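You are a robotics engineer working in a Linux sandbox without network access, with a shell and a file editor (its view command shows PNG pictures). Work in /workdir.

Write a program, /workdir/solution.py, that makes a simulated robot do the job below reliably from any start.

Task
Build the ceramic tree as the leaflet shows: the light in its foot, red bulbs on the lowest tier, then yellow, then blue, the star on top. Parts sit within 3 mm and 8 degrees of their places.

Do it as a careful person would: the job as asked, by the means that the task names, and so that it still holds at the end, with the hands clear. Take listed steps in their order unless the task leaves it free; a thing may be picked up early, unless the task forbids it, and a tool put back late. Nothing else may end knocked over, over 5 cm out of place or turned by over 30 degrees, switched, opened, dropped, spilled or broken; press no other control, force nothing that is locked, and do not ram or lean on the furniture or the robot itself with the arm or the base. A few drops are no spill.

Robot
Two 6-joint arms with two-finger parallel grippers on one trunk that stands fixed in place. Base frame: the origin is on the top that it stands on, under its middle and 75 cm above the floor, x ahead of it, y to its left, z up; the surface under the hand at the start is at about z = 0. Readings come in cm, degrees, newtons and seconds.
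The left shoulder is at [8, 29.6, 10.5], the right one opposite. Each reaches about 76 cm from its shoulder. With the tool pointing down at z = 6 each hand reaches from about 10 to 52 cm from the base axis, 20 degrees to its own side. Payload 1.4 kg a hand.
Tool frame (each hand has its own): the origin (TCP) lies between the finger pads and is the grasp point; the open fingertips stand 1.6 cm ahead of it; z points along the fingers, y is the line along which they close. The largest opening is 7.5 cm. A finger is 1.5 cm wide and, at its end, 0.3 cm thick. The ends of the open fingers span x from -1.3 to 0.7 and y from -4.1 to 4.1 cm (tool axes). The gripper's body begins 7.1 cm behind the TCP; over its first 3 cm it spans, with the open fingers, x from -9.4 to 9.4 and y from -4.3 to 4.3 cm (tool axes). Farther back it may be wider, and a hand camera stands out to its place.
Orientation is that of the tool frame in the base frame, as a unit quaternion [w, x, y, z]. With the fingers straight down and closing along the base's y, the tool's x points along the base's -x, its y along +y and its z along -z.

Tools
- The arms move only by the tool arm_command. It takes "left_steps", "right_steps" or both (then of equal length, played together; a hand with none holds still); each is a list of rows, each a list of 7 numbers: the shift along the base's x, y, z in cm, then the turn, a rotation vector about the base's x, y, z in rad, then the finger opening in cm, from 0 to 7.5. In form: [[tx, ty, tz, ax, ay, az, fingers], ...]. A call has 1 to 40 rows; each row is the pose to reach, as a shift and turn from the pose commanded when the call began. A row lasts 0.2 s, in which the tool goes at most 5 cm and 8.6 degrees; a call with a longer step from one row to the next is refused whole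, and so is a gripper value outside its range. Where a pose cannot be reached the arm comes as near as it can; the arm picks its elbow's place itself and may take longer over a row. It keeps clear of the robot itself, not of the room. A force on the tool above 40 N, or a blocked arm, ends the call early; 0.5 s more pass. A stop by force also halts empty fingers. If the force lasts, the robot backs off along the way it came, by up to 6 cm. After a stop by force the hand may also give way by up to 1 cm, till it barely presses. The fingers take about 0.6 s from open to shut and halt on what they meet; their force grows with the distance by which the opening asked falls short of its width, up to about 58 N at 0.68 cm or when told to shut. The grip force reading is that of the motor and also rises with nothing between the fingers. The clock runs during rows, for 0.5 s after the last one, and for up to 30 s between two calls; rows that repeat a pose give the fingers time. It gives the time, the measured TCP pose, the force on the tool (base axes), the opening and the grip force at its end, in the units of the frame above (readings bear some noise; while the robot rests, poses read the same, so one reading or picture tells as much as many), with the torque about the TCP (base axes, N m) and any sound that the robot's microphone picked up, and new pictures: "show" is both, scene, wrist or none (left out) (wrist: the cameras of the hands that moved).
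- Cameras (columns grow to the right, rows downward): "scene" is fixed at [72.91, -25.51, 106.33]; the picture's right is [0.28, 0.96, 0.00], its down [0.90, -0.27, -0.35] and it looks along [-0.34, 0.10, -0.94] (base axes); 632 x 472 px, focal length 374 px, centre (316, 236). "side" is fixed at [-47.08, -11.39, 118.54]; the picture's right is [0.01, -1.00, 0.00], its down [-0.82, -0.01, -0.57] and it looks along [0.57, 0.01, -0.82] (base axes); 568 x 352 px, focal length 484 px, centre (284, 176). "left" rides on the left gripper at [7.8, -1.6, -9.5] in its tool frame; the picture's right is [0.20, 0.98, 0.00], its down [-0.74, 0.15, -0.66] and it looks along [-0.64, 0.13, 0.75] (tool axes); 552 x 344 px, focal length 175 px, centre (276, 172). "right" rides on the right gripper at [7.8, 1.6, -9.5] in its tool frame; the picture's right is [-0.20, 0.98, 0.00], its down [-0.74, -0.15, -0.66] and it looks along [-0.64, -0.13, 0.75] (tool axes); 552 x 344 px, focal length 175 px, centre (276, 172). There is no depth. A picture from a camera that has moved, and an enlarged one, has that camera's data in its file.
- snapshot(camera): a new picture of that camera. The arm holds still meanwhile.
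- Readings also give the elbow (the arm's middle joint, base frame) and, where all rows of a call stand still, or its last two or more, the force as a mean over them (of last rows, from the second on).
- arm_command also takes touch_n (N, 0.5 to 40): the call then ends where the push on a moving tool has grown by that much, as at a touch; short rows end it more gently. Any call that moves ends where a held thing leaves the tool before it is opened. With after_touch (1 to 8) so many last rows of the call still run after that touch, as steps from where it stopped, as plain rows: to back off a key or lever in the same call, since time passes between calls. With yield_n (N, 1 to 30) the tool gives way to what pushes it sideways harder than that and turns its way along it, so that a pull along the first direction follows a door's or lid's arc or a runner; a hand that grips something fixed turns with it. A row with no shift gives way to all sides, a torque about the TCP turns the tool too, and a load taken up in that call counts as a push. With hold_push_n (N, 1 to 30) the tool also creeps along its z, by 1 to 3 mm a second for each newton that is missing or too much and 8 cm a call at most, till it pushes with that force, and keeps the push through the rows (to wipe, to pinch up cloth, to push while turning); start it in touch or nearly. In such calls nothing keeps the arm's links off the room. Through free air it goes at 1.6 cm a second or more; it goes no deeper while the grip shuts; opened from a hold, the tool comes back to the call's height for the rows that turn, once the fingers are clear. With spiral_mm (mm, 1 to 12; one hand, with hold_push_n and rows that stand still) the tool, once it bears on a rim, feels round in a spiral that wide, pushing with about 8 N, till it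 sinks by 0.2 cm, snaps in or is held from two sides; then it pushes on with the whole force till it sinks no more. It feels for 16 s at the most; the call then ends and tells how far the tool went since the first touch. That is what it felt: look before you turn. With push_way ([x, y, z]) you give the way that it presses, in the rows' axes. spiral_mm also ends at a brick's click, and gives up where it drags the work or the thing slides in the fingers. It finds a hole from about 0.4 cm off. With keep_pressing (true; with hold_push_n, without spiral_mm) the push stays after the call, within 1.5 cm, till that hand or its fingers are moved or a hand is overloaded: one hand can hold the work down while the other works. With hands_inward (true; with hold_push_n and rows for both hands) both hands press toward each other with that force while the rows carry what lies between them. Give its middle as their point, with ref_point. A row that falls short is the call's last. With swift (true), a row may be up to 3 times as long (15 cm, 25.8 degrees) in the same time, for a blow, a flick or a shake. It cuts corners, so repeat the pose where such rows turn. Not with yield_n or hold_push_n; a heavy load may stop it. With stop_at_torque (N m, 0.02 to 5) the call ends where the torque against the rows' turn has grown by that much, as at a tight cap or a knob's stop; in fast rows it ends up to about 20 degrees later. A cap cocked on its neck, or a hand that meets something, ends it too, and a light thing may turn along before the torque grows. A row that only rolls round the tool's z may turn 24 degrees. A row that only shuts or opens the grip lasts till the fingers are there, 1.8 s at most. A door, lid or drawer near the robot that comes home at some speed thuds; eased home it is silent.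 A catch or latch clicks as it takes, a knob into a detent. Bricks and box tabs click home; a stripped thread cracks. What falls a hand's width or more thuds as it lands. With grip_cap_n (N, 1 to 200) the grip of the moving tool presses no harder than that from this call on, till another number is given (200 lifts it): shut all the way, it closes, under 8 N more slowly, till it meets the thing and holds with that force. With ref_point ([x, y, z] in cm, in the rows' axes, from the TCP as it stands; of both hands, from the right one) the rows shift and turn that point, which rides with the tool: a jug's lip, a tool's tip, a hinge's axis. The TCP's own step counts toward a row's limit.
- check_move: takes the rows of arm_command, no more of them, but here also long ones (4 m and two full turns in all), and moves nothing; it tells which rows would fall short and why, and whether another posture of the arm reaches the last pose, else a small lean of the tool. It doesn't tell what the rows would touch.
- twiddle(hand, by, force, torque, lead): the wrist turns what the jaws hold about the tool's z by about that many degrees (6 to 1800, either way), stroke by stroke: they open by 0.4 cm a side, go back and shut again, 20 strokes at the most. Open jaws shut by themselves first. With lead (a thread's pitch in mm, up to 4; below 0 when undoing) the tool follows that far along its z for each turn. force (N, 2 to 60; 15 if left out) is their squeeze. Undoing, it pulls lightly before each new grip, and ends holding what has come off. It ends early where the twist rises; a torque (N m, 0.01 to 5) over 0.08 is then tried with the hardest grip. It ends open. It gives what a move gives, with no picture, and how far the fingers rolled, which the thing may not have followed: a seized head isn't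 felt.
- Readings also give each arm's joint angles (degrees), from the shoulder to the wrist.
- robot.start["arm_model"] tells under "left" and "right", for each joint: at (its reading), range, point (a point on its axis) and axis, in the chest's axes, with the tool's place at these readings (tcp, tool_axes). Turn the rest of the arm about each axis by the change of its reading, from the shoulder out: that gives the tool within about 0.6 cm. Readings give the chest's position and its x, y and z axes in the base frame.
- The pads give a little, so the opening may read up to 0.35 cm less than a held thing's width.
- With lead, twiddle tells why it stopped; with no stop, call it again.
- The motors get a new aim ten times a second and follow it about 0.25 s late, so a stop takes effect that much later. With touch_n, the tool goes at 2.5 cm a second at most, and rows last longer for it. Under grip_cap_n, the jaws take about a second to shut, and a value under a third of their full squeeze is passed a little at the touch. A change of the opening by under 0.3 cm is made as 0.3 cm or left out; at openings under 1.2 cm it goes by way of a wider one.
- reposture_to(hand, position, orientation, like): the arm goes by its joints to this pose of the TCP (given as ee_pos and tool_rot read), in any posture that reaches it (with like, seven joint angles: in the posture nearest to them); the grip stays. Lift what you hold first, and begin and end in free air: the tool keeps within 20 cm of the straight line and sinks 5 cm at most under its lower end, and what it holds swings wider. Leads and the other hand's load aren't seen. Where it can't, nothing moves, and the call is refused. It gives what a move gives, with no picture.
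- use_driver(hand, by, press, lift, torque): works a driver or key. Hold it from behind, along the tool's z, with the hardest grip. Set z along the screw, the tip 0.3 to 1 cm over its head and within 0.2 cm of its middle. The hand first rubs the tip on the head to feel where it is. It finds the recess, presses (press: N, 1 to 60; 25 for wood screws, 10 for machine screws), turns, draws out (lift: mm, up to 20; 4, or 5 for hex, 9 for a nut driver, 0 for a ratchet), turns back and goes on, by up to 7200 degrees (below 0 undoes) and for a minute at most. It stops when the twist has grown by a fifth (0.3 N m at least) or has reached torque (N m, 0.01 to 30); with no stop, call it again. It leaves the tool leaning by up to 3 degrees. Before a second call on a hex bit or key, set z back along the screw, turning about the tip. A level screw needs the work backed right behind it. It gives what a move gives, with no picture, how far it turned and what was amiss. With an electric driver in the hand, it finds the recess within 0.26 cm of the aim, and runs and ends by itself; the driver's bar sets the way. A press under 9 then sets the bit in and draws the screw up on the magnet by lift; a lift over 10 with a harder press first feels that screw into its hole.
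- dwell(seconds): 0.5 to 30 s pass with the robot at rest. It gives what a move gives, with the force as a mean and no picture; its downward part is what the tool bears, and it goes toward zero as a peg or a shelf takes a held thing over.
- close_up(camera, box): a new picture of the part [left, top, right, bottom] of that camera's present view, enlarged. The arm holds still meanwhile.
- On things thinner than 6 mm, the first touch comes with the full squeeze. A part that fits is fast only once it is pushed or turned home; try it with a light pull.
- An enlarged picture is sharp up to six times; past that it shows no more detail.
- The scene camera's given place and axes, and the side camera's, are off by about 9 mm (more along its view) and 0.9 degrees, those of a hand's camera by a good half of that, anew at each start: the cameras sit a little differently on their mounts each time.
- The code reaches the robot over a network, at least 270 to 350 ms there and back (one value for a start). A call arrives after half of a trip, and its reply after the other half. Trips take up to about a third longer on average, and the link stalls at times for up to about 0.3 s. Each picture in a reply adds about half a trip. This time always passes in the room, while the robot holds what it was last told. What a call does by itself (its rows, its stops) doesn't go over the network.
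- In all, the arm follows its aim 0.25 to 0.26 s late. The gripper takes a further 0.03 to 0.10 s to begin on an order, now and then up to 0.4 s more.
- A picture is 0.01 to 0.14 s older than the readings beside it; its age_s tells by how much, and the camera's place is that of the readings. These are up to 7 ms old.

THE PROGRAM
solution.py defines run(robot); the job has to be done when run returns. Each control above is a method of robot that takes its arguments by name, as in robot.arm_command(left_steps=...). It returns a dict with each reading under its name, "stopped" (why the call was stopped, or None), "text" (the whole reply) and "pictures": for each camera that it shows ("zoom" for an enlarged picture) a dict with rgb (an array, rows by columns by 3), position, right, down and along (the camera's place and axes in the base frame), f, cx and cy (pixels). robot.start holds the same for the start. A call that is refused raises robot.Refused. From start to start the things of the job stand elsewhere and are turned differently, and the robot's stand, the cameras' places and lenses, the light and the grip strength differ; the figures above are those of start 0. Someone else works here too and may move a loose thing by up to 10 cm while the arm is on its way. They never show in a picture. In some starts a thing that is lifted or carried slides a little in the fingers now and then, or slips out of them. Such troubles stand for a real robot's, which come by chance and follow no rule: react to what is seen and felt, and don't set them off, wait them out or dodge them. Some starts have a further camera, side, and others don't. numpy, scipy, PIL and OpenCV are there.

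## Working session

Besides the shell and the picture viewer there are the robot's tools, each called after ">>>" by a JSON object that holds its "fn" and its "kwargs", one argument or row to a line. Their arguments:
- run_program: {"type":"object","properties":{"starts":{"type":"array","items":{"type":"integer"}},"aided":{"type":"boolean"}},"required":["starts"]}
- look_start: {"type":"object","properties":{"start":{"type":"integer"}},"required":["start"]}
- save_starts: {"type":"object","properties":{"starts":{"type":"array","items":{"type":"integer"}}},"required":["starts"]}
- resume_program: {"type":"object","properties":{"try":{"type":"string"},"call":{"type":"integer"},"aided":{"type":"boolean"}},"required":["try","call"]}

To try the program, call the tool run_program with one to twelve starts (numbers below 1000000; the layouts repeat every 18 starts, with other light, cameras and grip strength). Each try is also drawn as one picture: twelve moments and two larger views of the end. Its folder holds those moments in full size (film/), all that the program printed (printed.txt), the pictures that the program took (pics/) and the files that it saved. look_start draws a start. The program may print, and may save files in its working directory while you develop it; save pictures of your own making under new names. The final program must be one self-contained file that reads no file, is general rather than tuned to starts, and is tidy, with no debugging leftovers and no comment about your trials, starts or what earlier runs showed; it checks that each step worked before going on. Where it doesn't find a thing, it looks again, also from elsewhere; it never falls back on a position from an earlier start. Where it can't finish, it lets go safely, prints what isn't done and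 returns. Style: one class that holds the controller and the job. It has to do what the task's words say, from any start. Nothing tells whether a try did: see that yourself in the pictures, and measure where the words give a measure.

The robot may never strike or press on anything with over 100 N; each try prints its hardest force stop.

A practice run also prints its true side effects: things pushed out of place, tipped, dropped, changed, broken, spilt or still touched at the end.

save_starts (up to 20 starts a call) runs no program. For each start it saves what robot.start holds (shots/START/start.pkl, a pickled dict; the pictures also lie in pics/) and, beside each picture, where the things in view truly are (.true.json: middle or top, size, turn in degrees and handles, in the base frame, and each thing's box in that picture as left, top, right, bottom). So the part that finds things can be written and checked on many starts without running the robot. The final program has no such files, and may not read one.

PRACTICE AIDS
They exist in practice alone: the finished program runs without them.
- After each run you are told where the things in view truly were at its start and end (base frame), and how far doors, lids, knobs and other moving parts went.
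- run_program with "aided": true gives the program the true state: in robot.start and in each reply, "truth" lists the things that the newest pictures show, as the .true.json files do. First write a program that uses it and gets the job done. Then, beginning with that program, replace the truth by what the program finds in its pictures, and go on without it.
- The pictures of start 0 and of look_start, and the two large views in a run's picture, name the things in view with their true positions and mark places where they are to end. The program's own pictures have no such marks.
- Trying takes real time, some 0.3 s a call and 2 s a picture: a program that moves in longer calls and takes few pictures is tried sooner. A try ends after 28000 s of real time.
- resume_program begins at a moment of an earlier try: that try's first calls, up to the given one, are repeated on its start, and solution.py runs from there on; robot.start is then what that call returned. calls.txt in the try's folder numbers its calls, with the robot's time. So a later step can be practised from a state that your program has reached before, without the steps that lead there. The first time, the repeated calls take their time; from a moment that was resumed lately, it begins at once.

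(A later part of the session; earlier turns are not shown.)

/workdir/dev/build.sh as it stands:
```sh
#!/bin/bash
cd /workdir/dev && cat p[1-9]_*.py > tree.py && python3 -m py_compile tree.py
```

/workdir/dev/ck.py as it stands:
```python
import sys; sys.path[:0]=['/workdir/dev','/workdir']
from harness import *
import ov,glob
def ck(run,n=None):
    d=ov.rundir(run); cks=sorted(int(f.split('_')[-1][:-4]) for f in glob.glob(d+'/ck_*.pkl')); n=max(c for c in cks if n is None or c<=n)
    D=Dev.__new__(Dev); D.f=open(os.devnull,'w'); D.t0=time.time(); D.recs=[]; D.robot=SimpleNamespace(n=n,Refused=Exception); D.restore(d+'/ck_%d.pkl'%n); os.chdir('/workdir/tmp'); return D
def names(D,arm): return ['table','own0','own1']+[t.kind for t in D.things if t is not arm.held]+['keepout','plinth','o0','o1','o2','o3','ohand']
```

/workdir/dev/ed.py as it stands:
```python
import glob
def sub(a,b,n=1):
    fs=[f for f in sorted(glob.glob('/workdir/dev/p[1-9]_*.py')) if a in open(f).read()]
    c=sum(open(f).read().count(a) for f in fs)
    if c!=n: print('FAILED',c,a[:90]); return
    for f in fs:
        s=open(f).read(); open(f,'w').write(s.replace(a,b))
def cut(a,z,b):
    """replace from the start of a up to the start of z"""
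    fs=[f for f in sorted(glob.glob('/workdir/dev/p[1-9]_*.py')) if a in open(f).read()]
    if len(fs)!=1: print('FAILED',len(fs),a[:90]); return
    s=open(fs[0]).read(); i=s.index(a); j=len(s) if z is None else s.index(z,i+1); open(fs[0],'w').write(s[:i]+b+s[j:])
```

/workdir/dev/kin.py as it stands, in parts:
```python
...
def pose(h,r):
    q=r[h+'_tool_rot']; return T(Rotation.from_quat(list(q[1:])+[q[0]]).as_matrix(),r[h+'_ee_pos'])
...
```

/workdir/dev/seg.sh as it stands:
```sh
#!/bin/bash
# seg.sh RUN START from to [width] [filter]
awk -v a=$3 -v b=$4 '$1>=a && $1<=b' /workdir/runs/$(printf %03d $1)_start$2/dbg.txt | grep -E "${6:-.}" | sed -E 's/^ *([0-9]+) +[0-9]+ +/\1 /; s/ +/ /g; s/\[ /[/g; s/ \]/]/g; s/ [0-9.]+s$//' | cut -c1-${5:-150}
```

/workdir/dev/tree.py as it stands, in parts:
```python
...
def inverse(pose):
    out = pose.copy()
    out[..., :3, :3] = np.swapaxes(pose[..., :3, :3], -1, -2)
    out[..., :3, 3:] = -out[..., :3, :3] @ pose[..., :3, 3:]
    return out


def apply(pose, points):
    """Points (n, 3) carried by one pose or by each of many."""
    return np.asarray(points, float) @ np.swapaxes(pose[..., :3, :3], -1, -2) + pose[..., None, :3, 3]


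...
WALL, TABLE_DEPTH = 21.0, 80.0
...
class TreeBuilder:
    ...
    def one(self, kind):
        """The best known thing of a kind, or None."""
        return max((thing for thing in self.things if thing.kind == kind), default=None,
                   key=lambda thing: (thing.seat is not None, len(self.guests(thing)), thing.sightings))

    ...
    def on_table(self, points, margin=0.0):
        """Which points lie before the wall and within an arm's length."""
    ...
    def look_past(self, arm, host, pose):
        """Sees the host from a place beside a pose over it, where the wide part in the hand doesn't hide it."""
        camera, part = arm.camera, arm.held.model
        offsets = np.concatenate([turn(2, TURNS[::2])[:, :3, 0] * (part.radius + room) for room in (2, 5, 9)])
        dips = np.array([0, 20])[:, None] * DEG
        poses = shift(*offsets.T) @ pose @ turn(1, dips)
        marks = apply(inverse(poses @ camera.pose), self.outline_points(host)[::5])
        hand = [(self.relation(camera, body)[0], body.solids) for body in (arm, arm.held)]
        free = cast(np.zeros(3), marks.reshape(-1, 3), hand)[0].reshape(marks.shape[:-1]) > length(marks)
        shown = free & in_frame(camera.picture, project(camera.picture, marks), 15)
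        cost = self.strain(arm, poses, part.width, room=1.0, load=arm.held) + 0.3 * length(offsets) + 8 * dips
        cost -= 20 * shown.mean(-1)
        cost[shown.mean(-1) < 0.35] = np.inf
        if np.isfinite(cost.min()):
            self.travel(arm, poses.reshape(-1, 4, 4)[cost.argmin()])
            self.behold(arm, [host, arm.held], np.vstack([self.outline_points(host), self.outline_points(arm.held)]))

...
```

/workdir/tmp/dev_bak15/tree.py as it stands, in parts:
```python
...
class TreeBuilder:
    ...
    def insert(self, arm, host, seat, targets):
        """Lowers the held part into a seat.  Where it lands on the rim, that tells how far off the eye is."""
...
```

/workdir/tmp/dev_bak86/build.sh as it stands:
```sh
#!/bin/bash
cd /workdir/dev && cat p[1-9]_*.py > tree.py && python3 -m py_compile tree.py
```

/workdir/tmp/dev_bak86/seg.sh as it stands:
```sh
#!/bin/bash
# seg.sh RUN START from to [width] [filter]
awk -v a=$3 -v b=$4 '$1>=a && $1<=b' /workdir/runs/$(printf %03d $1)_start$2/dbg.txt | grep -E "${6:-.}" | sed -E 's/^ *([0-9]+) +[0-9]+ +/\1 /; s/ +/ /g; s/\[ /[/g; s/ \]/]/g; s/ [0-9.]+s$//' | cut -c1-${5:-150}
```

View /workdir/tmp/m.png

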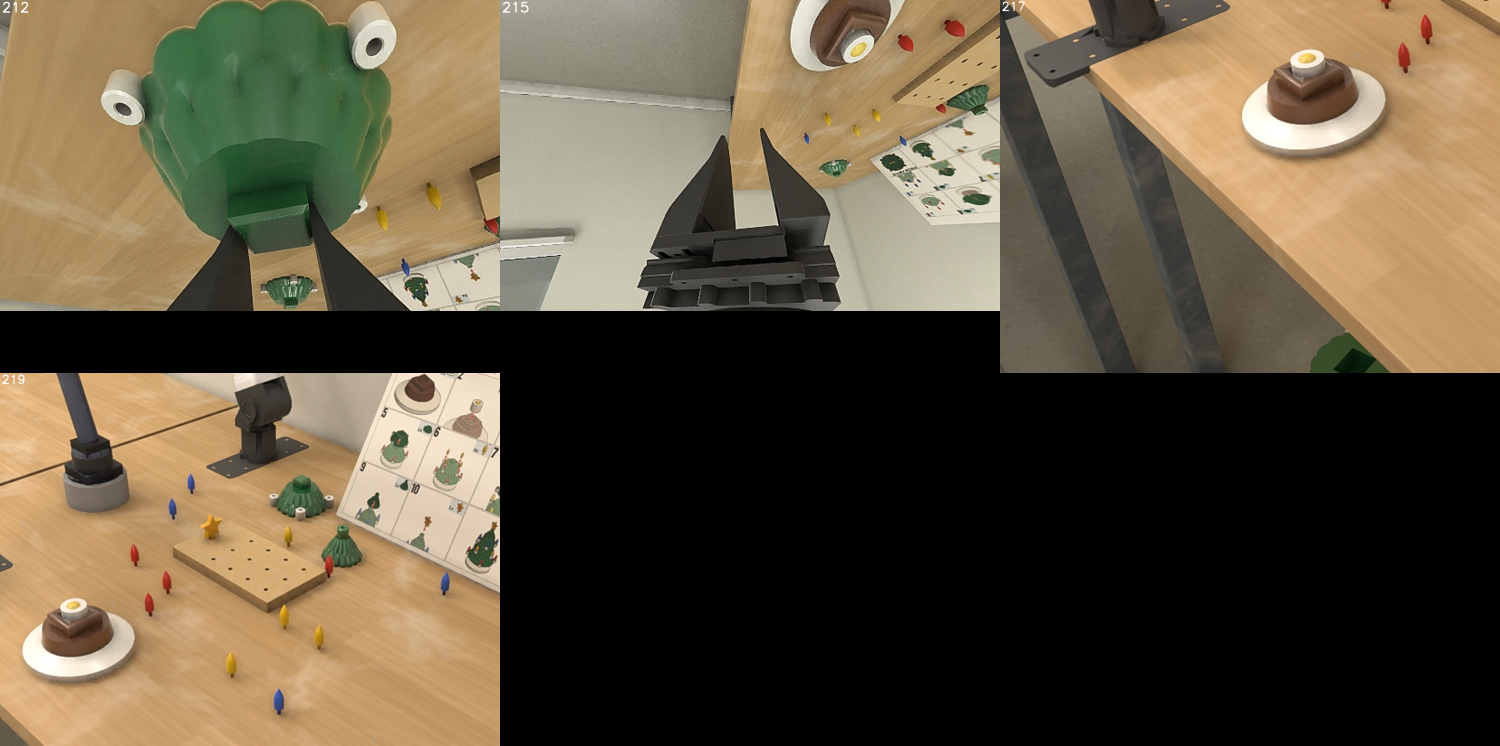

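```bash
cd /workdir/dev; export OMP_NUM_THREADS=1; python3 - <<'E'
from ed import *
sub("""        cost -= 20 * shown.mean(-1)
""","""        cost -= 20 * shown.mean(-1) + sum(6 * self.on_table(pose[:3, 3] + offsets, margin) for margin in (4, 9, 14))
""")
sub('''        """Sees the host from a place beside a pose over it, where the wide part in the hand doesn't hide it."""
''','''        """Sees the host from beside a pose over it, where the wide part in the hand doesn't hide it.

        The part is kept well within the table's edge, in case it slips.
        """
''')
E
bash build.sh; cd ..; cat > tmp/t8.py <<'E'
import sys,re,glob; sys.path.insert(0,'/workdir/dev')
from ck import *
for st in (455,366,491,176,177,178,179,180,181,182,183,184):
    ns=sorted(int(f.split('_')[-1][:-4]) for f in glob.glob('/workdir/runs/087_start%d/ck_*.pkl'%st))
    D=ck('87:%d'%st,ns[6]); s=D.one('leaflet'); f=D.one('foot')
    d=apply(inverse(s.pose),f.pose[None,:3,3])[0,0]-(WALL-TABLE_DEPTH)
    print(st,st%18,'foot',f.pose[:2,3].round(0),'edge dist %.0f'%d,end=' | ')
E
python3 tmp/t8.py; echo; bash dev/seg.sh 87 366 236 262 150 "PLAN|TEXT|MISHAP|SUNK|route|\+"
```

```text
455 5 foot [ 32. -24.] edge dist 12 | 366 6 foot [ 40. -20.] edge dist 16 | 491 5 foot [ 32. -24.] edge dist 11 | 176 14 foot [ 36. -26.] edge dist 32 | 177 15 foot [ 39. -21.] edge dist 39 | 178 16 foot [ 38. -23.] edge dist 38 | 179 17 foot [ 39. -22.] edge dist 38 | 180 0 foot [ 39. -22.] edge dist 38 | 181 1 foot [ 32. -28.] edge dist 29 | 182 2 foot [ 36. -44.] edge dist 21 | 183 3 foot [ 36. -25.] edge dist 35 | 184 4 foot [ 38. -23.] edge dist 37 | 
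236 PLAN large tier [56.1 -12. -0.] right tilt 30 cost 4.0 -> foot 0 [39.9 -20. 4.]
237 route right [55.7 -11.9 12.8] [24. 51. 31. 73. 18. 33.] miss [-0.09 0.08 0.65]
248 TEXT stopped in row 8 (right hand): the held thing left the tool; the commanded pose is now the measured one
248 MISHAP advance RuntimeError the right arm was stopped: stopped in row 8 (right hand): the held thing left the tool; the commanded pose is now the 
251 route right [25.9 -46.7 39.5] [-39. -25. 76. 65. 0. 0.] miss [-0.11 0.3 -0.33]
252 pic scene f1396 foot:0.93/0 medium:0.94/0 small:0.84/0 light:0.70/0 yellow:0.88/0 blue:0.93/0 board:1.00/0 large:0.90/0 0.3s +large[56.6 -11.6 0.]
252 PLAN large tier [56.6 -11.6 0.] right tilt 30 cost 4.2 -> foot 0 [39.9 -20.1 4.]
253 route right [56.3 -11.6 11.8] [24. 53. 30. 73. 19. 34.] miss [-0.08 -0.11 0.16]
```

```bash
cd /workdir; ls; cat dev/final.sh; cat dev/build.sh; wc -l dev/p*.py; ls runs | tail -15
```

```text
__pycache__
dev
mont.py
pics
runs
shots
solution.py
start0
tmp
#!/bin/bash
cd /workdir && bash dev/build.sh && grep -v "self.probe(" dev/tree.py > solution.py && python3 -m py_compile solution.py && wc -l solution.py
#!/bin/bash
cd /workdir/dev && cat p[1-9]_*.py > tree.py && python3 -m py_compile tree.py
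   381 dev/p1_geom.py
   283 dev/p2_things.py
   224 dev/p3_filter.py
   338 dev/p4_vision.py
   191 dev/p5_motion.py
   115 dev/p6_job.py
   172 dev/p7_plan.py
   233 dev/p8_hands.py
   200 dev/p9_job.py
  2137 total
086_start348
086_start455
086_start473
087_start176
087_start177
087_start178
087_start179
087_start180
087_start181
087_start182
087_start183
087_start184
087_start366
087_start455
087_start491
```

```bash
cd /workdir; cat dev/p1_geom.py
```

```text
"""Builds the ceramic tree of the leaflet with two soft arms and their cameras.

Every part is a set of convex solids whose outline is fitted to the pictures.  One
Kalman filter holds the places of the parts together with the errors of the arms and
cameras, so that a held part can be steered into its seat by sight.  Lengths are in cm.
"""
import itertools
from types import SimpleNamespace

import cv2
import numpy as np
from scipy.spatial import ConvexHull
from scipy.spatial.transform import Rotation

DEG = np.pi / 180
Z = np.array([0.0, 0.0, 1.0])


# ---------------------------------------------------------------- rigid motions

def shift(x=0.0, y=0.0, z=0.0):
    """Translations as 4x4 matrices; the arguments may be arrays."""
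    place = np.stack(np.broadcast_arrays(x, y, z), -1)
    out = np.tile(np.eye(4), place.shape[:-1] + (1, 1))
    out[..., :3, 3] = place
    return out


def turn(axis, angle):
    """Rotations about axis 0, 1 or 2 as 4x4 matrices; the angle may be an array."""
    a, b = (axis + 1) % 3, (axis + 2) % 3
    out = np.tile(np.eye(4), np.shape(angle) + (1, 1))
    out[..., a, a] = out[..., b, b] = np.cos(angle)
    out[..., b, a] = np.sin(angle)
    out[..., a, b] = -np.sin(angle)
    return out


def inverse(pose):
    out = pose.copy()
    out[..., :3, :3] = np.swapaxes(pose[..., :3, :3], -1, -2)
    out[..., :3, 3:] = -out[..., :3, :3] @ pose[..., :3, 3:]
    return out


def apply(pose, points):
    """Points (n, 3) carried by one pose or by each of many."""
    return np.asarray(points, float) @ np.swapaxes(pose[..., :3, :3], -1, -2) + pose[..., None, :3, 3]


def motion(twist):
    """The pose of a rotation vector followed by a translation."""
    out = shift(*twist[3:])
    out[:3, :3] = Rotation.from_rotvec(twist[:3]).as_matrix()
    return out


def twist_of(pose):
    return np.r_[Rotation.from_matrix(pose[:3, :3]).as_rotvec(), pose[:3, 3]]


def adjoint(pose):
    """Carries a twist from the pose's own frame into the outer one."""
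    out = np.kron(np.eye(2), pose[:3, :3])
    out[3:, :3] = np.cross(pose[:3, 3], pose[:3, :3].T).T
    return out


def length(vectors):
    return np.linalg.norm(vectors, axis=-1)


def wrap(angle, period=2 * np.pi):
    return (angle + period / 2) % period - period / 2


def yaw_of(pose):
    return np.arctan2(pose[..., 1, 0], pose[..., 0, 0])


def attitude(heading, tilt):
    """The tool pointing down, then tilted toward the heading; its camera trails behind."""
    return turn(2, heading) @ turn(1, np.pi - np.asarray(tilt))


# ---------------------------------------------------------------- arm kinematics

UPPER_ARM, FOREARM, FOREARM_RISE, WRIST = 26.4, 24.5, 6.0, 7.4
SHOULDER, FLANGE = (2.0, 0.0, 10.5), (16.63, 0.0, -4.4)
JOINT_RANGE = np.array([[-145, -60, 27, -88, -88, -118], [145, 118, 160, 88, 88, 118]]) * DEG
JOINT_AXES = ((2, 1), (1, 1), (1, 1), (1, 1), (2, -1), (0, 1))
JOINT_LAG = np.array([0.2, 0.38, 0.46, 0.32, 0.27, 0.26]) * DEG
STIFFNESS, MOST_GIVE = np.array([8000, 8000, 8000, 1000, 1000, 1000]), 7 * DEG


def links(base, joints):
    """Frames of the six joints and of the tool, shaped (..., 7, 4, 4)."""
    steps = (base, shift(*SHOULDER), shift(z=UPPER_ARM) @ turn(1, -np.pi / 2),
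             shift(FOREARM, 0, FOREARM_RISE), shift(WRIST), shift())
    frames, frame = [], np.eye(4)
    for k, (step, (axis, sign)) in enumerate(zip(steps, JOINT_AXES)):
        frame = frame @ step @ turn(axis, sign * joints[..., k])
        frames.append(frame)
    frames.append(frame @ shift(*FLANGE) @ turn(1, np.pi / 2))
    return np.stack(frames, -3)


def tool_pose(base, joints):
    return links(base, joints)[..., 6, :, :]


def solve_joints(base, pose):
    """Elbow-up joint angles for tool poses; a pose out of reach gives a straight elbow."""
    flange = inverse(base) @ pose @ turn(1, -np.pi / 2) @ inverse(shift(*FLANGE))
    centre = flange[..., :3, 3]
    swing = np.arctan2(centre[..., 1], centre[..., 0])
    local = turn(2, -swing) @ flange
    side = -np.arcsin(np.clip(local[..., 1, 0], -1, 1))
    pitch = np.arctan2(-local[..., 2, 0], local[..., 0, 0])
    rest = turn(2, side) @ turn(1, -pitch) @ local
    out = length(centre[..., :2]) - WRIST * np.cos(pitch) - SHOULDER[0]
    up = centre[..., 2] + WRIST * np.sin(pitch) - SHOULDER[2]
    span, lower = np.hypot(out, up), np.hypot(FOREARM, FOREARM_RISE)

    def corner(a, b, opposite):
        return np.arccos(np.clip((a * a + b * b - opposite * opposite) / (2 * a * b), -1, 1))

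    shoulder = np.arctan2(out, up) - corner(UPPER_ARM, span, lower)
    elbow = np.pi - corner(UPPER_ARM, lower, span) + np.arctan2(FOREARM_RISE, FOREARM)
    wrist = wrap(pitch - shoulder - elbow + np.pi / 2)
    return np.stack([swing, shoulder, elbow, wrist, side, np.arctan2(rest[..., 2, 1], rest[..., 1, 1])], -1)


def give(base, joints, weight):
    """The angles by which the joints' commands have to lead for the arm to bear a weight in newtons."""
    frames = links(base, joints)
    levers = [sign * np.cross(frames[..., k, :3, axis], frames[..., 6, :3, 3] - frames[..., k, :3, 3])[..., 2]
              for k, (axis, sign) in enumerate(JOINT_AXES)]
    return weight * np.stack(levers, -1) / STIFFNESS


def joint_margin(joints):
    return np.minimum(joints - JOINT_RANGE[0], JOINT_RANGE[1] - joints).min(-1)


def spaced(base, path, step, angle):
    """Joint angles along a path such that the tool goes at most step cm and that angle between two.

    Long steps are eased in and out, and a nearly straight elbow slows them, lest the arm sway.
    """
    run = np.r_[0, np.cumsum(abs(np.diff(path, axis=0)).max(1) + 1e-9)]
    marks = np.linspace(0, run[-1], 20 + int(run[-1] / (2 * DEG)))
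    joints = np.stack([np.interp(marks, run, column) for column in np.transpose(path)], 1)
    poses = tool_pose(base, joints)
    moves = inverse(poses[:-1]) @ poses[1:]
    effort = np.max([length(moves[:, :3, 3]) / step, Rotation.from_matrix(moves[:, :3, :3]).magnitude() / angle,
                     abs(np.diff(joints[:, 2])) / (step * min(2.5 * DEG, 0.06 * joints[:, 2].min()))], 0)
    effort, ramp = np.r_[0, np.cumsum(effort + 1e-9)], max(step / 1.2, 1)
    counts = 1 + np.arange(int(effort[-1] + ramp))
    pace = np.r_[0, np.cumsum(np.minimum(np.minimum(counts, counts[::-1]), ramp))]
    marks = np.interp(pace / pace[-1] * effort[-1], effort, marks)
    return np.stack([np.interp(marks, run, column) for column in np.transpose(path)], 1)


# ---------------------------------------------------------------- convex solids

def solid(corners, paint=None, blur=0.02, axis=None):
    """The hull of some corners.  A painted solid's outline is tracked, true to within blur.

    axis is the (x, y) of the upright line about which a round solid looks the same when turned.
    """
    corners = np.asarray(corners, float)
    centre = (corners.min(0) + corners.max(0)) / 2
    planes = np.unique(ConvexHull(corners).equations.round(5), axis=0)
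    return SimpleNamespace(corners=corners, planes=planes, centre=centre, paint=paint, blur=blur, axis=axis,
                           radius=length(corners - centre).max())


def lathe(profile, paint=None, blur=0.02, at=(0.0, 0.0), sides=28):
    """A solid of revolution about z from (radius, height) pairs."""
    angles = (np.arange(sides) + 0.5) * 2 * np.pi / sides
    grow = np.sqrt(2) if sides == 4 else 1 + (np.pi / sides) ** 2 / 3
    return solid([(at[0] + r * grow * np.cos(a), at[1] + r * grow * np.sin(a), z)
                  for r, z in profile for a in angles], paint, blur, None if sides == 4 else at)


def disc(radius, z, paint, blur=0.02, **shape):
    return lathe([(radius, z - 0.01), (radius, z)], paint, blur, **shape)


def box(xs, ys, zs, paint=None, blur=0.02):
    return solid(list(itertools.product(xs, ys, zs)), paint, blur)


def rod(start, end, radius):
    cube = np.array(list(itertools.product((-0.6, 0.6), repeat=3)))
    ball = radius * np.vstack([cube, np.eye(3), -np.eye(3)])
    return solid(np.vstack([ball + start, ball + end]))


def cast(eye, rays, scene):
    """How far along each ray the first solid of the scene [(pose, solids)] lies, and its paint."""
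    depth, paint = np.full(len(rays), np.inf), np.full(len(rays), '', object)
    units = rays / length(rays)[:, None]
    for pose, solids in scene:
        origin, local = (eye - pose[:3, 3]) @ pose[:3, :3], units @ pose[:3, :3]
        for piece in solids:
            toward = piece.centre - origin
            near = np.flatnonzero(toward @ toward - (local @ toward) ** 2 < piece.radius ** 2)
            if not len(near):
                continue
            slope = local[near] @ piece.planes[:, :3].T
            reach = -(piece.planes[:, :3] @ origin + piece.planes[:, 3]) / np.where(slope == 0, 1e-12, slope)
            enter = np.where(slope < 0, reach, -np.inf).max(1)
            hit = (enter > 0) & (enter < np.where(slope < 0, np.inf, reach).min(1)) & (enter < depth[near])
            depth[near[hit]], paint[near[hit]] = enter[hit], piece.paint
    return depth, paint


# ---------------------------------------------------------------- outlines in pictures

# Weights on red, green and blue that make a paint brighter than what lies around it.
PAINTS = {'red': (1.0, -1.25, 0.0), 'yellow': (0.5, 0.4, -1.5), 'blue': (-0.7, -0.3, 1.1),
          'green': (-1.2, 1.2, 0.0), 'white': (0.0, 0.0, 1.0), 'dark': (-0.45, -0.35, -0.2),
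          'grey': (-1.2, 0.0, 1.6), 'crease': (0.6, 0.9, 0.5), 'finger': (-0.45, -0.35, -0.2)}
# Pixels by which a glossy paint's edge shows inside its true outline.
SHEEN = {'red': 0.5, 'yellow': 0.5, 'blue': 0.35, 'dark': 0.35, 'white': -0.1}


def project(picture, points):
    """Pixels of points given in the camera's frame."""
    return picture['f'] * points[..., :2] / np.maximum(points[..., 2:], 1e-3) + (picture['cx'], picture['cy'])


def unproject(picture, pixels):
    flat = (np.asarray(pixels, float) - (picture['cx'], picture['cy'])) / picture['f']
    return np.concatenate([flat, np.ones_like(flat[..., :1])], -1)


def in_frame(picture, pixels, border=0.0):
    size = np.array(picture['rgb'].shape[1::-1])
    return ((pixels > border) & (pixels < size - border)).all(-1)


def sample(image, pixels):
    """Bilinear look-up at an (n, m, 2) array of pixels."""
    return cv2.remap(image, (pixels - 0.5).astype(np.float32), None, cv2.INTER_LINEAR,
                     borderMode=cv2.BORDER_REPLICATE)


def outline(picture, pose, solids, scene):
    """The visible outline of painted solids at a pose; pose and scene are in the camera's frame."""
    rows = []
    for number, piece in enumerate(solids):
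        corners = apply(pose, piece.corners)
        if piece.paint is None or corners[:, 2].min() < 1:
            continue
        pixels = project(picture, corners)
        first = cv2.convexHull(pixels.astype(np.float32), returnPoints=False)[:, 0]
        second = np.roll(first, -1)
        sides = pixels[second] - pixels[first]
        run = np.r_[0, np.cumsum(length(sides))]
        count = int(np.clip(run[-1] / 5, 8, 70))
        along = (np.arange(count) + 0.5) * run[-1] / count
        k = np.searchsorted(run, along) - 1
        share = (along - run[k]) / (run[k + 1] - run[k])
        point = piece.corners[first[k]] + share[:, None] * (piece.corners[second[k]] - piece.corners[first[k]])
        normal = sides[k, ::-1] * (1, -1) / length(sides[k])[:, None]
        lever = point[:, :2] if piece.axis is None else np.tile(piece.axis, (count, 1))
        rows.append(np.c_[point, normal, np.full(count, number), lever])
    rows = np.vstack(rows) if rows else np.empty((0, 8))
    paint = np.array([piece.paint for piece in solids], object)[rows[:, 5].astype(int)]
    points = apply(pose, rows[:, :3])
    pixels = project(picture, points)
    beside = pixels + rows[:, 3:5] * np.maximum(1.0, 0.06 * picture['f'] / points[:, 2:])
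    depth, behind = cast(np.zeros(3), unproject(picture, beside), scene + [(pose, solids)])
    free = depth - length(points) > np.where(behind == 'finger', 1.0, -0.25)
    keep = in_frame(picture, pixels, 3) & free & ((behind != paint) | (paint == 'crease'))
    unsigned = (paint == 'crease') | ((paint == 'white') & np.equal(behind, None))
    # Blue glaze mirrors the table; before a tier it shows best by not being green.
    mirroring = np.outer((paint == 'blue') & (behind == 'green'), PAINTS['green'])[keep]
    rows, paint = rows[keep], paint[keep]
    return SimpleNamespace(points=rows[:, :3], normals=rows[:, 3:5], levers=rows[:, 6:], pixels=pixels[keep],
                           paint=paint, scale=picture['f'] / points[keep, 2], unsigned=unsigned[keep],
                           blur=np.array([piece.blur for piece in solids])[rows[:, 5].astype(int)],
                           weights=np.array([PAINTS[p] for p in paint]).reshape(-1, 3) - mirroring / 2)


def find_edges(image, edge, reach):
    """For each outline point the offset in pixels of the best step along its normal, and its height."""
    steps = np.arange(-np.ceil(reach.max()) - 2, np.ceil(reach.max()) + 2.1, 0.5)
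    along = edge.normals[:, ::-1] * (1, -1)
    places = edge.pixels[:, None] + edge.normals[:, None] * steps[:, None]
    colours = sum(sample(image, places + side * along[:, None]) for side in (-1, 0, 1)) / 3
    profile = np.einsum('nkc,nc->nk', colours, edge.weights)
    fall = profile[:, :-4] - profile[:, 4:]
    fall[edge.unsigned] = abs(fall[edge.unsigned])
    steps = steps[2:-2]
    peak = (fall[:, 1:-1] >= fall[:, :-2]) & (fall[:, 1:-1] >= fall[:, 2:])
    best = (np.sqrt(np.maximum(fall[:, 1:-1], 0)) * peak
            * np.exp(-0.7 * (steps[1:-1] / reach[:, None]) ** 2)).argmax(1) + 1
    before, height, after = (fall[np.arange(len(best)), best + k] for k in (-1, 0, 1))
    fine = np.clip(0.5 * (before - after) / np.minimum(before - 2 * height + after, -1e-6), -0.5, 0.5)
    return steps[best] + 0.5 * fine + [SHEEN.get(paint, 0) for paint in edge.paint], height


def edge_rates(picture, pose, edge, directions=None):
    """Pixels by which each outline point moves along its normal per unit twist of the body."""
    directions = edge.normals if directions is None else np.tile(directions, (len(edge.points), 1))
    points = apply(pose, edge.points)
    pull = np.c_[directions, -(directions * points[:, :2]).sum(1) / points[:, 2]] * edge.scale[:, None]
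    pull = pull @ pose[:3, :3]
    spin = edge.levers[:, 0] * pull[:, 1] - edge.levers[:, 1] * pull[:, 0]
    return np.c_[np.cross(edge.points, pull)[:, :2], spin, pull]


def sweep_outline(picture, pose, spread, solids, scene, planes):
    """Tries poses on a grid within the spread (a covariance); gives the best and its score.

    planes keeps the smoothed colour planes of the picture from one call to the next.
    """
    edge = outline(picture, pose, solids, scene)
    if len(edge.points) < 10:
        return pose, 0.0
    values, vectors = np.linalg.eigh(spread)
    root = vectors * np.sqrt(np.maximum(values, 0))
    flow = np.stack([edge_rates(picture, pose, edge, way) @ root for way in np.eye(2)], 1)
    values, vectors = np.linalg.eigh(np.einsum('nia,nib->ab', flow, flow) / len(flow))
    root, flow, sigma = root @ vectors, flow @ vectors, np.sqrt(np.maximum(values, 1e-9))
    finest = 1.4 ** np.round(np.log(max(1.0, 0.13 * edge.scale.mean())) / np.log(1.4))
    centre, limits = np.zeros(6), np.where(sigma > 0.1 * sigma[-1], 3.6 * sigma, 0)
    while True:
        step = finest
        while np.prod(2 * np.floor(limits / step) + 1) > 5000:
            step *= 1.4
        counts = (limits / step).astype(int)
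        grid = centre + (np.indices(2 * counts + 1).reshape(6, -1).T - counts) * step / sigma
        grid = grid[(grid ** 2).sum(1) < max(14, centre @ centre + 1)]
        total, count = np.zeros(len(grid)), 6.0
        for paint in set(edge.paint):
            if (paint, step) not in planes:
                plane = picture['rgb'].astype(np.float32) @ np.float32(PAINTS[paint])
                planes[paint, step] = cv2.GaussianBlur(plane, (0, 0), 0.6 * step)
            some = np.flatnonzero(edge.paint == paint)
            some = some[::1 + len(some) // 60]
            places = edge.pixels[some, None] + np.swapaxes(flow[some] @ grid.T, 1, 2)
            inner, outer = (sample(planes[paint, step], places + side * step * edge.normals[some, None])
                            for side in (-1.4, 1.4))
            total += np.tanh(np.where(edge.unsigned[some, None], abs(inner - outer), inner - outer) / 50).sum(0)
            count += len(some)
        score = total / count - 0.01 * (grid ** 2).sum(1)
        centre, limits = grid[score.argmax()], np.minimum(limits, 1.2 * step)
        if step == finest:
            return pose @ motion(root @ centre), score.max()


def fit_outline(picture, pose, expected, spread, solids, scene):
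    """Refines a pose on the picture's edges, held by a prior (expected pose, covariance).

    Gives the pose, the picture's information matrix on it, the share of the outline that
    met an edge and the number of outline points; None where too little of it is in view.
    """
    image = cv2.GaussianBlur(picture['rgb'].astype(np.float32), (0, 0), 0.6)
    for width in (0.3, 0.18, 0.1, 0.06):
        edge = outline(picture, pose, solids, scene)
        if len(edge.points) < 10:
            return None
        noise = np.hypot(0.35, edge.blur * edge.scale)
        reach = 1.0 + np.hypot(width, 2 * edge.blur) * edge.scale
        offsets, height = find_edges(image, edge, reach)
        rates, start = edge_rates(picture, pose, edge), twist_of(inverse(expected) @ pose)
        step = np.zeros(6)
        for tolerance in (reach / 2, reach / 4 + noise, 1.5 * noise, 1.5 * noise):
            weight = np.clip(height / 20, 0, 1) / noise ** 2 / (1 + ((offsets - rates @ step) / tolerance) ** 2) ** 2
            information = 0.25 * (rates.T * weight) @ rates
            pull = 0.25 * (rates.T * weight) @ (offsets + rates @ start)
            step = spread @ np.linalg.solve(np.eye(6) + information @ spread, pull) - start
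        pose = pose @ motion(step)
    met = (abs(offsets - rates @ step) < 2.5 * noise) & (height > 10)
    return SimpleNamespace(pose=pose, information=information, count=len(met),
                           share=np.average(met, weights=np.where(edge.unsigned, 0.4, 1.0)))
```

```bash
cd /workdir; cat dev/p2_things.py
```

```text
def square_turn(picture, pose, scene):
    """By how much the foot's square spigot is turned from a pose; None where the picture doesn't tell.

    For each turn the faint slopes of brightness are summed along the top, the base and the corner of each side.
    """
    scale, yaws = picture['f'] / length(pose[:3, 3]), np.arange(240) * 1.5 * DEG
    if scale < 7:
        return None
    edges = np.linspace([(2.2, -1.9, 5.52), (2.28, -2, 4), (2.23, 2.23, 4.1)],
                        [(2.2, 1.9, 5.52), (2.28, 2, 4), (2.23, 2.23, 5.3)], 17, axis=1)
    points = apply(pose @ turn(2, yaws), edges.reshape(-1, 3)).reshape(-1, 3)
    pixels = project(picture, points).reshape(len(yaws), 3, -1, 2)
    shown = in_frame(picture, pixels, 3) & (cast(np.zeros(3), points, scene)[0] > length(points)).reshape(-1, 3, 17)
    facing = turn(2, yaws)[:, :3, 0] @ inverse(pose)[:3, 3] > 2.28
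    shown[:, 1:] &= np.c_[facing, facing | np.roll(facing, -60)][..., None]
    spans = pixels[:, :, -1:] - pixels[:, :, :1]
    along = spans / length(spans)[..., None]
    across = along[..., ::-1] * (1, -1)
    shade = cv2.GaussianBlur(np.log(np.float32(picture['rgb']).sum(2) + 30), (0, 0), max(0.6, 0.035 * scale))
    slopes = np.stack(np.gradient(shade)[::-1], -1) * max(1, scale / 20)
    slopes, best = np.float32(slopes / (length(slopes)[..., None] + 0.03)), 0
    for offset in np.linspace(-0.12, 0.12, 7) * scale:
        met = sample(slopes, (pixels + offset * across).reshape(-1, 17, 2)).reshape(pixels.shape) * shown[..., None]
        best = np.maximum(best, abs((met * across).sum(-1).mean(-1)) - abs((met * along).sum(-1)).mean(-1))
    score = (best ** 2 * length(spans)[..., 0] / scale).reshape(4, -1, 3).sum((0, 2))
    angle = yaws[score.argmax()]
    rivals = abs(wrap(yaws[:len(score)] - angle, QUARTER)) > 12.5 * DEG
    return wrap(angle, QUARTER) if score.max() > max(1, 2 * score[rivals].max()) else None


def colour_masks(rgb):
    """Where each of the parts' colours shows."""
    red, green, blue = cv2.split(cv2.GaussianBlur(rgb.astype(np.float32), (0, 0), 0.7))
    return {'green': (green > 1.06 * red + 2) & (green > blue),
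            'white': (blue > 0.78 * red) & (blue > 100) & (red > 0.95 * green),
            'yellow': (blue < 0.45 * green) & (green > 0.62 * red) & (red > 80),
            'red': (red > 1.75 * green) & (red > 75),
            'blue': (blue > 1.25 * red + 4) & (blue > 1.1 * green + 4)}


def white_balance(rgb):
    """Gains that give the table's wood its usual colour."""
    pixels = rgb.reshape(-1, 3)[::7].astype(float)
    wood = pixels[(pixels[:, 0] > 1.12 * pixels[:, 1]) & (pixels[:, 0] > 1.5 * pixels[:, 2]) & (pixels[:, 0] > 80)]
    return (190, 158, 111) / np.median(wood, 0) if len(wood) > 500 else np.ones(3)


def blobs(mask):
    """The convex outlines of a mask's patches, largest first."""
    closed = cv2.morphologyEx(mask.astype(np.uint8), cv2.MORPH_CLOSE, np.ones((3, 3)))
    _, labels, stats, _ = cv2.connectedComponentsWithStats(closed)
    for label in 1 + np.argsort(-stats[1:, 4])[:40]:
        left, top, width, height, area = stats[label]
        if area >= 14:
            inside = np.argwhere(labels[top:top + height, left:left + width] == label)[:, ::-1] + (left, top)
            yield hull_of((hull_of(inside)[:, None] + [(0, 0.5), (1, 0.5), (0.5, 0), (0.5, 1)]).reshape(-1, 2))


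def hull_of(pixels):
    return cv2.convexHull(np.float32(pixels))[:, 0]


def middle_of(hull):
    moments = cv2.moments(hull)
    return np.float32([moments['m10'], moments['m01']]) / max(moments['m00'], 1e-9)


def likeness(first, second):
    """The overlap of two convex outlines laid middle on middle, from 0 to 1."""
    common = cv2.intersectConvexConvex(first - middle_of(first), second - middle_of(second))[0]
    return common / (cv2.contourArea(first) + cv2.contourArea(second) - common)


# ---------------------------------------------------------------- the things

SPIGOT, SOCKET_TOP, PEG, BOARD_TOP = 1.6, 1.76, 1.07, 1.7
WALL, TABLE_DEPTH = 21.0, 80.0
GAPE = 1.6
QUARTER = np.pi / 2
TURNS = np.arange(24) * np.pi / 12
LYING = turn(2, TURNS) @ shift(z=0.6) @ turn(1, QUARTER) @ shift(z=-1.8)


def model(solids, colour=None, **traits):
    """A kind of thing.  Traits of a part: the height of the fingertips on it (grip), its width
    and the force there, how deep it goes into its seat, the turn after which it looks the same
    (period), how many such turns have to be tried till it fits (keys), the poses in which it is
    found (rests) and those in which it is put on the table (lays).  Its bulk is the size of the
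    marks by which it is known in a picture."""
    corners = np.vstack([piece.corners for piece in solids])
    tinted = [piece.corners for piece in solids if piece.paint in (colour, 'crease' if colour == 'green' else 'grey')]
    traits = {'weight': 0.0, 'period': 0, 'keys': 1, 'parting': GAPE, 'pegged': False, 'seats': {},
              'rests': shift()[None], 'lays': traits.get('rests', shift()[None]), **traits}
    radius = length(corners[:, :2]).max()
    return SimpleNamespace(solids=solids, corners=corners, colour=colour, tinted=np.vstack(tinted) if colour else None,
                           height=corners[:, 2].max(), radius=radius, bulk=radius if colour else 0.3, **traits)


def spigot(half, foot, paint='crease'):
    top = foot + SPIGOT
    return [lathe([(half, foot), (half, top - 0.25), (half - 0.25, top)], paint, 0.05, sides=4),
            disc(half + 0.03, top - 0.28, paint, 0.05, sides=4)]


def tier(profile, half, ring, phase, weight, bulb_kind, next_kind):
    top = profile[-1][1]
    places = ring * np.c_[np.cos(phase + TURNS[::6]), np.sin(phase + TURNS[::6])]
    solids = [lathe([(profile[0][0] - 0.35, 0)] + profile, 'green', 0.1)] + spigot(half, top)
    for at in places:
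        solids += [lathe([(0.772, 0.26), (0.772, SOCKET_TOP - 0.04), (0.73, SOCKET_TOP - 0.01)], 'white', at=at),
                   disc(0.286, SOCKET_TOP, 'dark', at=at)]
    return model(solids, 'green', grip=top + 0.3, width=2 * half, force=40, weight=weight, depth=SPIGOT,
                 period=QUARTER, rests=turn(2, TURNS[:6]), sockets=np.c_[places, np.zeros(4)],
                 seats={bulb_kind: shift(*places.T, SOCKET_TOP - PEG), next_kind: shift(z=[top])})


def tip():
    """The tree's tip.  Its sixteen boughs don't tell which way the square socket beneath them is turned."""
    bough = [(middle + r * np.cos(a), r * np.sin(a), z) for a in TURNS[::2]
             for middle, r, z in ((2.5, 0.45, 0), (2.52, 0.51, 0.5), (1.82, 0.4, 1.8))]
    solids = [solid(apply(turn(2, k * QUARTER / 4), bough), 'green', 0.03) for k in range(16)]
    solids += [lathe([(2.5, 0), (1.9, 1.8)]), lathe([(2.18, 1.9), (1.16, 3.47)], 'green', 0.05),
               lathe([(0.875, 3.47), (0.875, 5.02), (0.8, 5.1)], 'crease'), disc(0.31, 5.11, 'dark')]
    return model(solids, 'green', grip=3.85, width=1.78, force=30, depth=SPIGOT, period=QUARTER / 4, keys=4,
                 seats={'star': shift(z=[4.1])})


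def peg(colour):
    return lathe([(0.157, 0), (0.239, 0.17), (0.239, PEG)], colour)


def bulb(colour):
    return model([peg(colour), lathe([(0.59, PEG), (0.6, 2.25), (0.475, 2.85), (0.097, 3.7)], colour, 0.03)], colour,
                 grip=PEG + 0.55, width=1.2, force=20, depth=PEG, parting=0.6, pegged=True,
                 rests=np.concatenate([shift()[None], LYING]), lays=LYING)


def star(plane):
    solids = [peg('yellow'), lathe([(0.52, 1.0), (0.52, 2.5)], 'yellow')]
    for angle in np.arange(5) * 72 * DEG:
        kite = [(r * np.sin(angle + side), 3.09 + r * np.cos(angle + side))
                for r, side in ((0, 0), (1.99, 0), (0.93, -36 * DEG), (0.93, 36 * DEG))]
        solids.append(solid(apply(plane, [(x, y, z) for x, z in kite for y in (-0.39, 0.39)]), 'yellow', 0.03))
    return model(solids, 'yellow', grip=2.65, width=0.8, force=20, depth=1.0, period=np.pi, pegged=True,
                 rests=shift(z=BOARD_TOP - 1.0) @ turn(2, TURNS[:12]), lays=[])


def fallen(part, leans, slants, **traits):
    """A part as it lies after a fall, leaning by some degrees; laid down at a small slant, it gets up by itself."""
    rests, lays = (np.concatenate([turn(2, turns) @ shift(z=-apply(pose, part.corners)[:, 2].min()) @ pose
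                                   for pose in turn(1, np.array(angles) * DEG)])
                   for angles, turns in ((leans, TURNS), (slants, TURNS[::2])))
    return SimpleNamespace(**{**vars(part), 'rests': rests, 'lays': lays, **traits})


def board():
    """The peg board; the star's hole is its origin."""
    holes = np.array([(0, 0)] + list(itertools.product(4.6 + 3.7 * np.arange(4), (-3.7, 0, 3.7))))
    return model([box((-2.6, 18.3), (-5.7, 5.7), (0, BOARD_TOP))]
                 + [disc(0.29, BOARD_TOP + 0.01, 'dark', 0.03, at=at) for at in holes], holes=holes)


def leaflet():
    """The leaning sheet with its green drawings, and the wall behind it."""
    sheet = turn(1, 32 * DEG)
    drawings = np.array([(-5.2, 22.5, 2.1), (-15.1, 21.2, 2.0), (15.1, 13.0, 2.3), (5.0, 12.4, 2.0), (-5.1, 11.8, 2.2),
                         (-15.1, 11.2, 2.0), (15.1, 2.8, 1.9), (-5.1, 4.2, 2.2), (-15.2, 4.5, 3.3)])
    face = apply(sheet, list(itertools.product([0], (-21, 21), (0, 29.7))))
    solids = [solid(np.vstack([face, [(17, -21, 0), (17, 21, 0)]])), box((WALL, 60), (-200, 200), (0, 200))]
    solids += [solid(apply(sheet @ shift(-0.05, y, z) @ turn(1, QUARTER), disc(r, 0, None).corners), 'green', 0.3)
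               for y, z, r in drawings]
    paper = list(itertools.product([0], (-19.7, -10.3, 0, 10.3, 19.7), (2.5, 12, 21))) + [(0, 5, 6.5), (0, 5, 24.5)]
    return model(solids, green=apply(sheet, np.c_[np.zeros(9), drawings[:, :2]]), white=apply(sheet, paper),
                 neither=np.vstack([apply(sheet, [(0, 15, 22)]), [(-2, y, 0) for y in range(-18, 19, 9)]]))


MODELS = {
    'foot': model([lathe([(6.62, 0), (6.62, 1.18)]), lathe([(6.62, 1.18), (4.3, 2.15)], 'white'),
                   lathe([(4.3, 2.15), (3.9, 4.0)], 'dark'), disc(3.9, 4.01, 'crease', 0.05),
                   disc(1.58, 5.61, 'crease', 0.05)] + spigot(2.28, 4.0, None), 'white',
                  grip=4.3, width=4.56, force=50, weight=10.0, depth=0, period=QUARTER, rests=turn(2, TURNS[:6:2]),
                  seats={'light': shift(z=[4.4]), 'large tier': shift(z=[4.0])}),
    'light': model([lathe([(1.5, 0), (1.5, 2.08)], 'grey'), disc(1.5, 2.09, 'crease'),
                    lathe([(0.8, 2.08), (0.65, 2.27), (0.1, 2.6)], 'yellow', 0.05)], 'white',
                   grip=1.55, width=3.0, force=25, depth=1.2),
    'large tier': tier([(6.87, 0.36), (5.92, 2.0), (4.42, 4.4)], 1.79, 7.19, QUARTER / 2, 3.5,
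                       'red bulb', 'medium tier'),
    'medium tier': tier([(5.49, 0.28), (4.76, 1.8), (3.41, 4.0)], 1.39, 5.79, 0, 2.1,
                        'yellow bulb', 'small tier'),
    'small tier': tier([(4.19, 0.25), (3.52, 1.8), (2.51, 3.6)], 1.03, 4.49, QUARTER / 2, 1.1,
                       'blue bulb', 'tip'),
    'tip': tip(),
    'red bulb': bulb('red'), 'yellow bulb': bulb('yellow'), 'blue bulb': bulb('blue'),
    'star': star(shift()), 'board': board(), 'leaflet': leaflet()}

# A fallen tip shows its plain underside; a star stands on two points, or lies flat and is gripped by two.
PLAIN_TIP = [lathe([(2.87, 0), (2.95, 0.5), (1.1, 3.47)], 'green', 0.1), lathe([(0.875, 3.4), (0.875, 5.1)], 'green')]
FALLEN = [('light', fallen(MODELS['light'], [90, 180], [35, 90])),
          ('small tier', fallen(MODELS['small tier'], [128], [50])),
          ('tip', fallen(MODELS['tip'], [115], [47], solids=PLAIN_TIP)),
          ('star', fallen(MODELS['star'], [72, 144], [72])),
          ('star', fallen(star(turn(2, QUARTER)), [90], [90], width=3.7, grip=3.1))]

GROWN_TREE = [lathe([(7.9, 4), (7.9, 8.4), (5.2, 16.8), (2.0, 25)], sides=12)]

# The leaflet's steps: which kind of part goes onto which.
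STEPS = [(guest, host) for host in MODELS for guest in MODELS[host].seats]
KIT = ['foot'] + [guest for guest, host in STEPS for _ in MODELS[host].seats[guest]]


# ---------------------------------------------------------------- the robot's shape

# A finger by stations along it: z, x of its front and back edge, thickness.
FINGER = np.array([(1.21, 0.74, -0.28, 0.28), (1.0, 0.72, -0.55, 0.32), (-0.05, 0.7, -1.7, 0.53),
                   (-1.44, 0.74, -2.84, 0.76), (-5.4, 0.73, -6.04, 2.42)])
FINGERTIP = np.array([(x, 0, z) for z, *edges, _ in FINGER[:3] for x in edges])
PINCH = np.array([0.15, 0.0, 0.8])
GRIPPER = [box((-9.4, 0.8), (-4.6, 4.6), (-8.5, -5.4)), rod((-4.4, 0, -9), (-4.4, 0, -19), 3.6)]
LIMBS = [[lathe([(5.0, 0), (5.0, 14)], sides=8)], [rod((0, 0, 0), (0, 0, UPPER_ARM), 4.2)],
         [rod((0, 0, 0), (4, 0, FOREARM_RISE), 4.2), rod((4, 0, FOREARM_RISE), (FOREARM, 0, FOREARM_RISE), 3.8)],
         [rod((0, 0, 0), (WRIST, 0, 0), 4.5)]]
STAND = [lathe([(4.8, 0), (4.8, 5.5)], sides=12), rod((0, 0, 5), (-19, 0, 59), 2.8),
         rod((-16, -4, 68), (-16, 4, 68), 7.0)] + [box((2.4, 9.6), (y - 10, y + 10), (0, 0.6)) for y in (-30, 30)]

# The arms keep this far from the stand and from each other's base.
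KEEP_OUT = STAND + [lathe([(6.0, 0), (6.0, 7.5)], sides=12), rod((0, 0, 5), (-19, 0, 59), 4.0)]
PLINTH = [lathe([(11.5, 0), (11.5, 12)], sides=12)]


def fingers(opening):
    return [solid([(x, side * (opening / 2 + y), z) for z, front, back, thickness in stations
                   for x in (front, back) for y in (0.028 - 0.043 * z, thickness)], 'finger', blur)
            for side in (-1, 1) for stations, blur in ((FINGER[:4], 0.02), (FINGER[3:], 0.05))]


def hand_balls(opening, lens):
    """Balls (x, y, z, radius) that cover the hand, the bulky parts with some room to spare."""
    finger = [(0.6, 1.07, 0.14), (-0.2, 1.07, 0.14), (0.55, 0.55, 0.2), (-0.85, 0.5, 0.2), (0.45, -0.05, 0.27),
              (-1.45, -0.1, 0.27), (0.35, -1.44, 0.4), (-1.05, -1.44, 0.4), (-2.45, -1.44, 0.4), (0.1, -3.0, 0.8),
              (-1.7, -3.2, 0.8), (-3.5, -3.2, 0.8), (-0.2, -4.8, 1.2), (-2.6, -4.8, 1.2), (-5.0, -4.9, 1.2)]
    return np.array([(x, side * (opening / 2 + r), z, r) for x, z, r in finger for side in (-1, 1)]
                    + [(x, y, -7.0, 2.1) for x in (-7.9, -4.4, -0.7) for y in (-3.2, 0, 3.2)]
                    + [(-4.4, 0, z, 4.6) for z in (-10.5, -14, -18)]
                    + [(*(lens * (1, 1.1, 1) + (1, 0, -1.3)), 1.7)] + [(x, lens[1] * x / 8, -11.5, 1.1) for x in (2, 4.5, 7)])


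def limb_balls(frames):
    """Centres of balls of 5.5 cm radius along the upper arm, the forearm, the wrist and its motor."""
    return np.concatenate([apply(frames[:, 1], np.outer((12, 19, UPPER_ARM), Z)),
                           apply(frames[:, 2], [(x, 0, FOREARM_RISE) for x in (4, 11, 18, FOREARM)]),
                           apply(frames[:, 4], np.outer((0, 4.5), Z))], 1)


def part_balls(part):
    """Balls that fill a part, in its own frame."""
    radius = min(part.radius, 1.2)
    reach = part.radius - radius
    rings = [(r * np.cos(a), r * np.sin(a), radius, radius)
             for r, angles in ((reach, TURNS[::2]), (reach / 2, TURNS[::4])) if r > 0.5 for a in angles]
    return np.array(rings + [(0, 0, z, radius) for z in (radius, part.height - radius)])


def gaps(centres, radii, pose, solids, horizon):
    """For each row of balls the least gap to some solids, up to the horizon."""
    local = apply(inverse(pose), centres)
    least = np.full(local.shape[:-1], float(horizon))
    for piece in solids:
        rough = length(local - piece.centre) - piece.radius - radii
        near = rough < least
        if near.any():
            exact = (local[near] @ piece.planes[:, :3].T + piece.planes[:, 3]).max(1) - radii[near.nonzero()[-1]]
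            least[near] = np.minimum(least[near], np.maximum(rough[near], exact))
    return least.min(-1)


def grasp(part, pose, tilt):
    """The tool's poses on a part at some poses, tilted from the part's axis about the line along which it closes."""
    hold = attitude(0, tilt) @ shift(*-PINCH)
    tool = pose @ shift(z=part.grip - apply(hold, FINGERTIP)[..., 2].min(-1)) @ hold
    floor = np.maximum(apply(pose, part.corners)[..., 2].min(-1), 0) + 0.25
    return shift(z=np.maximum(floor - apply(tool, FINGERTIP)[..., 2].min(-1), 0)) @ tool
```

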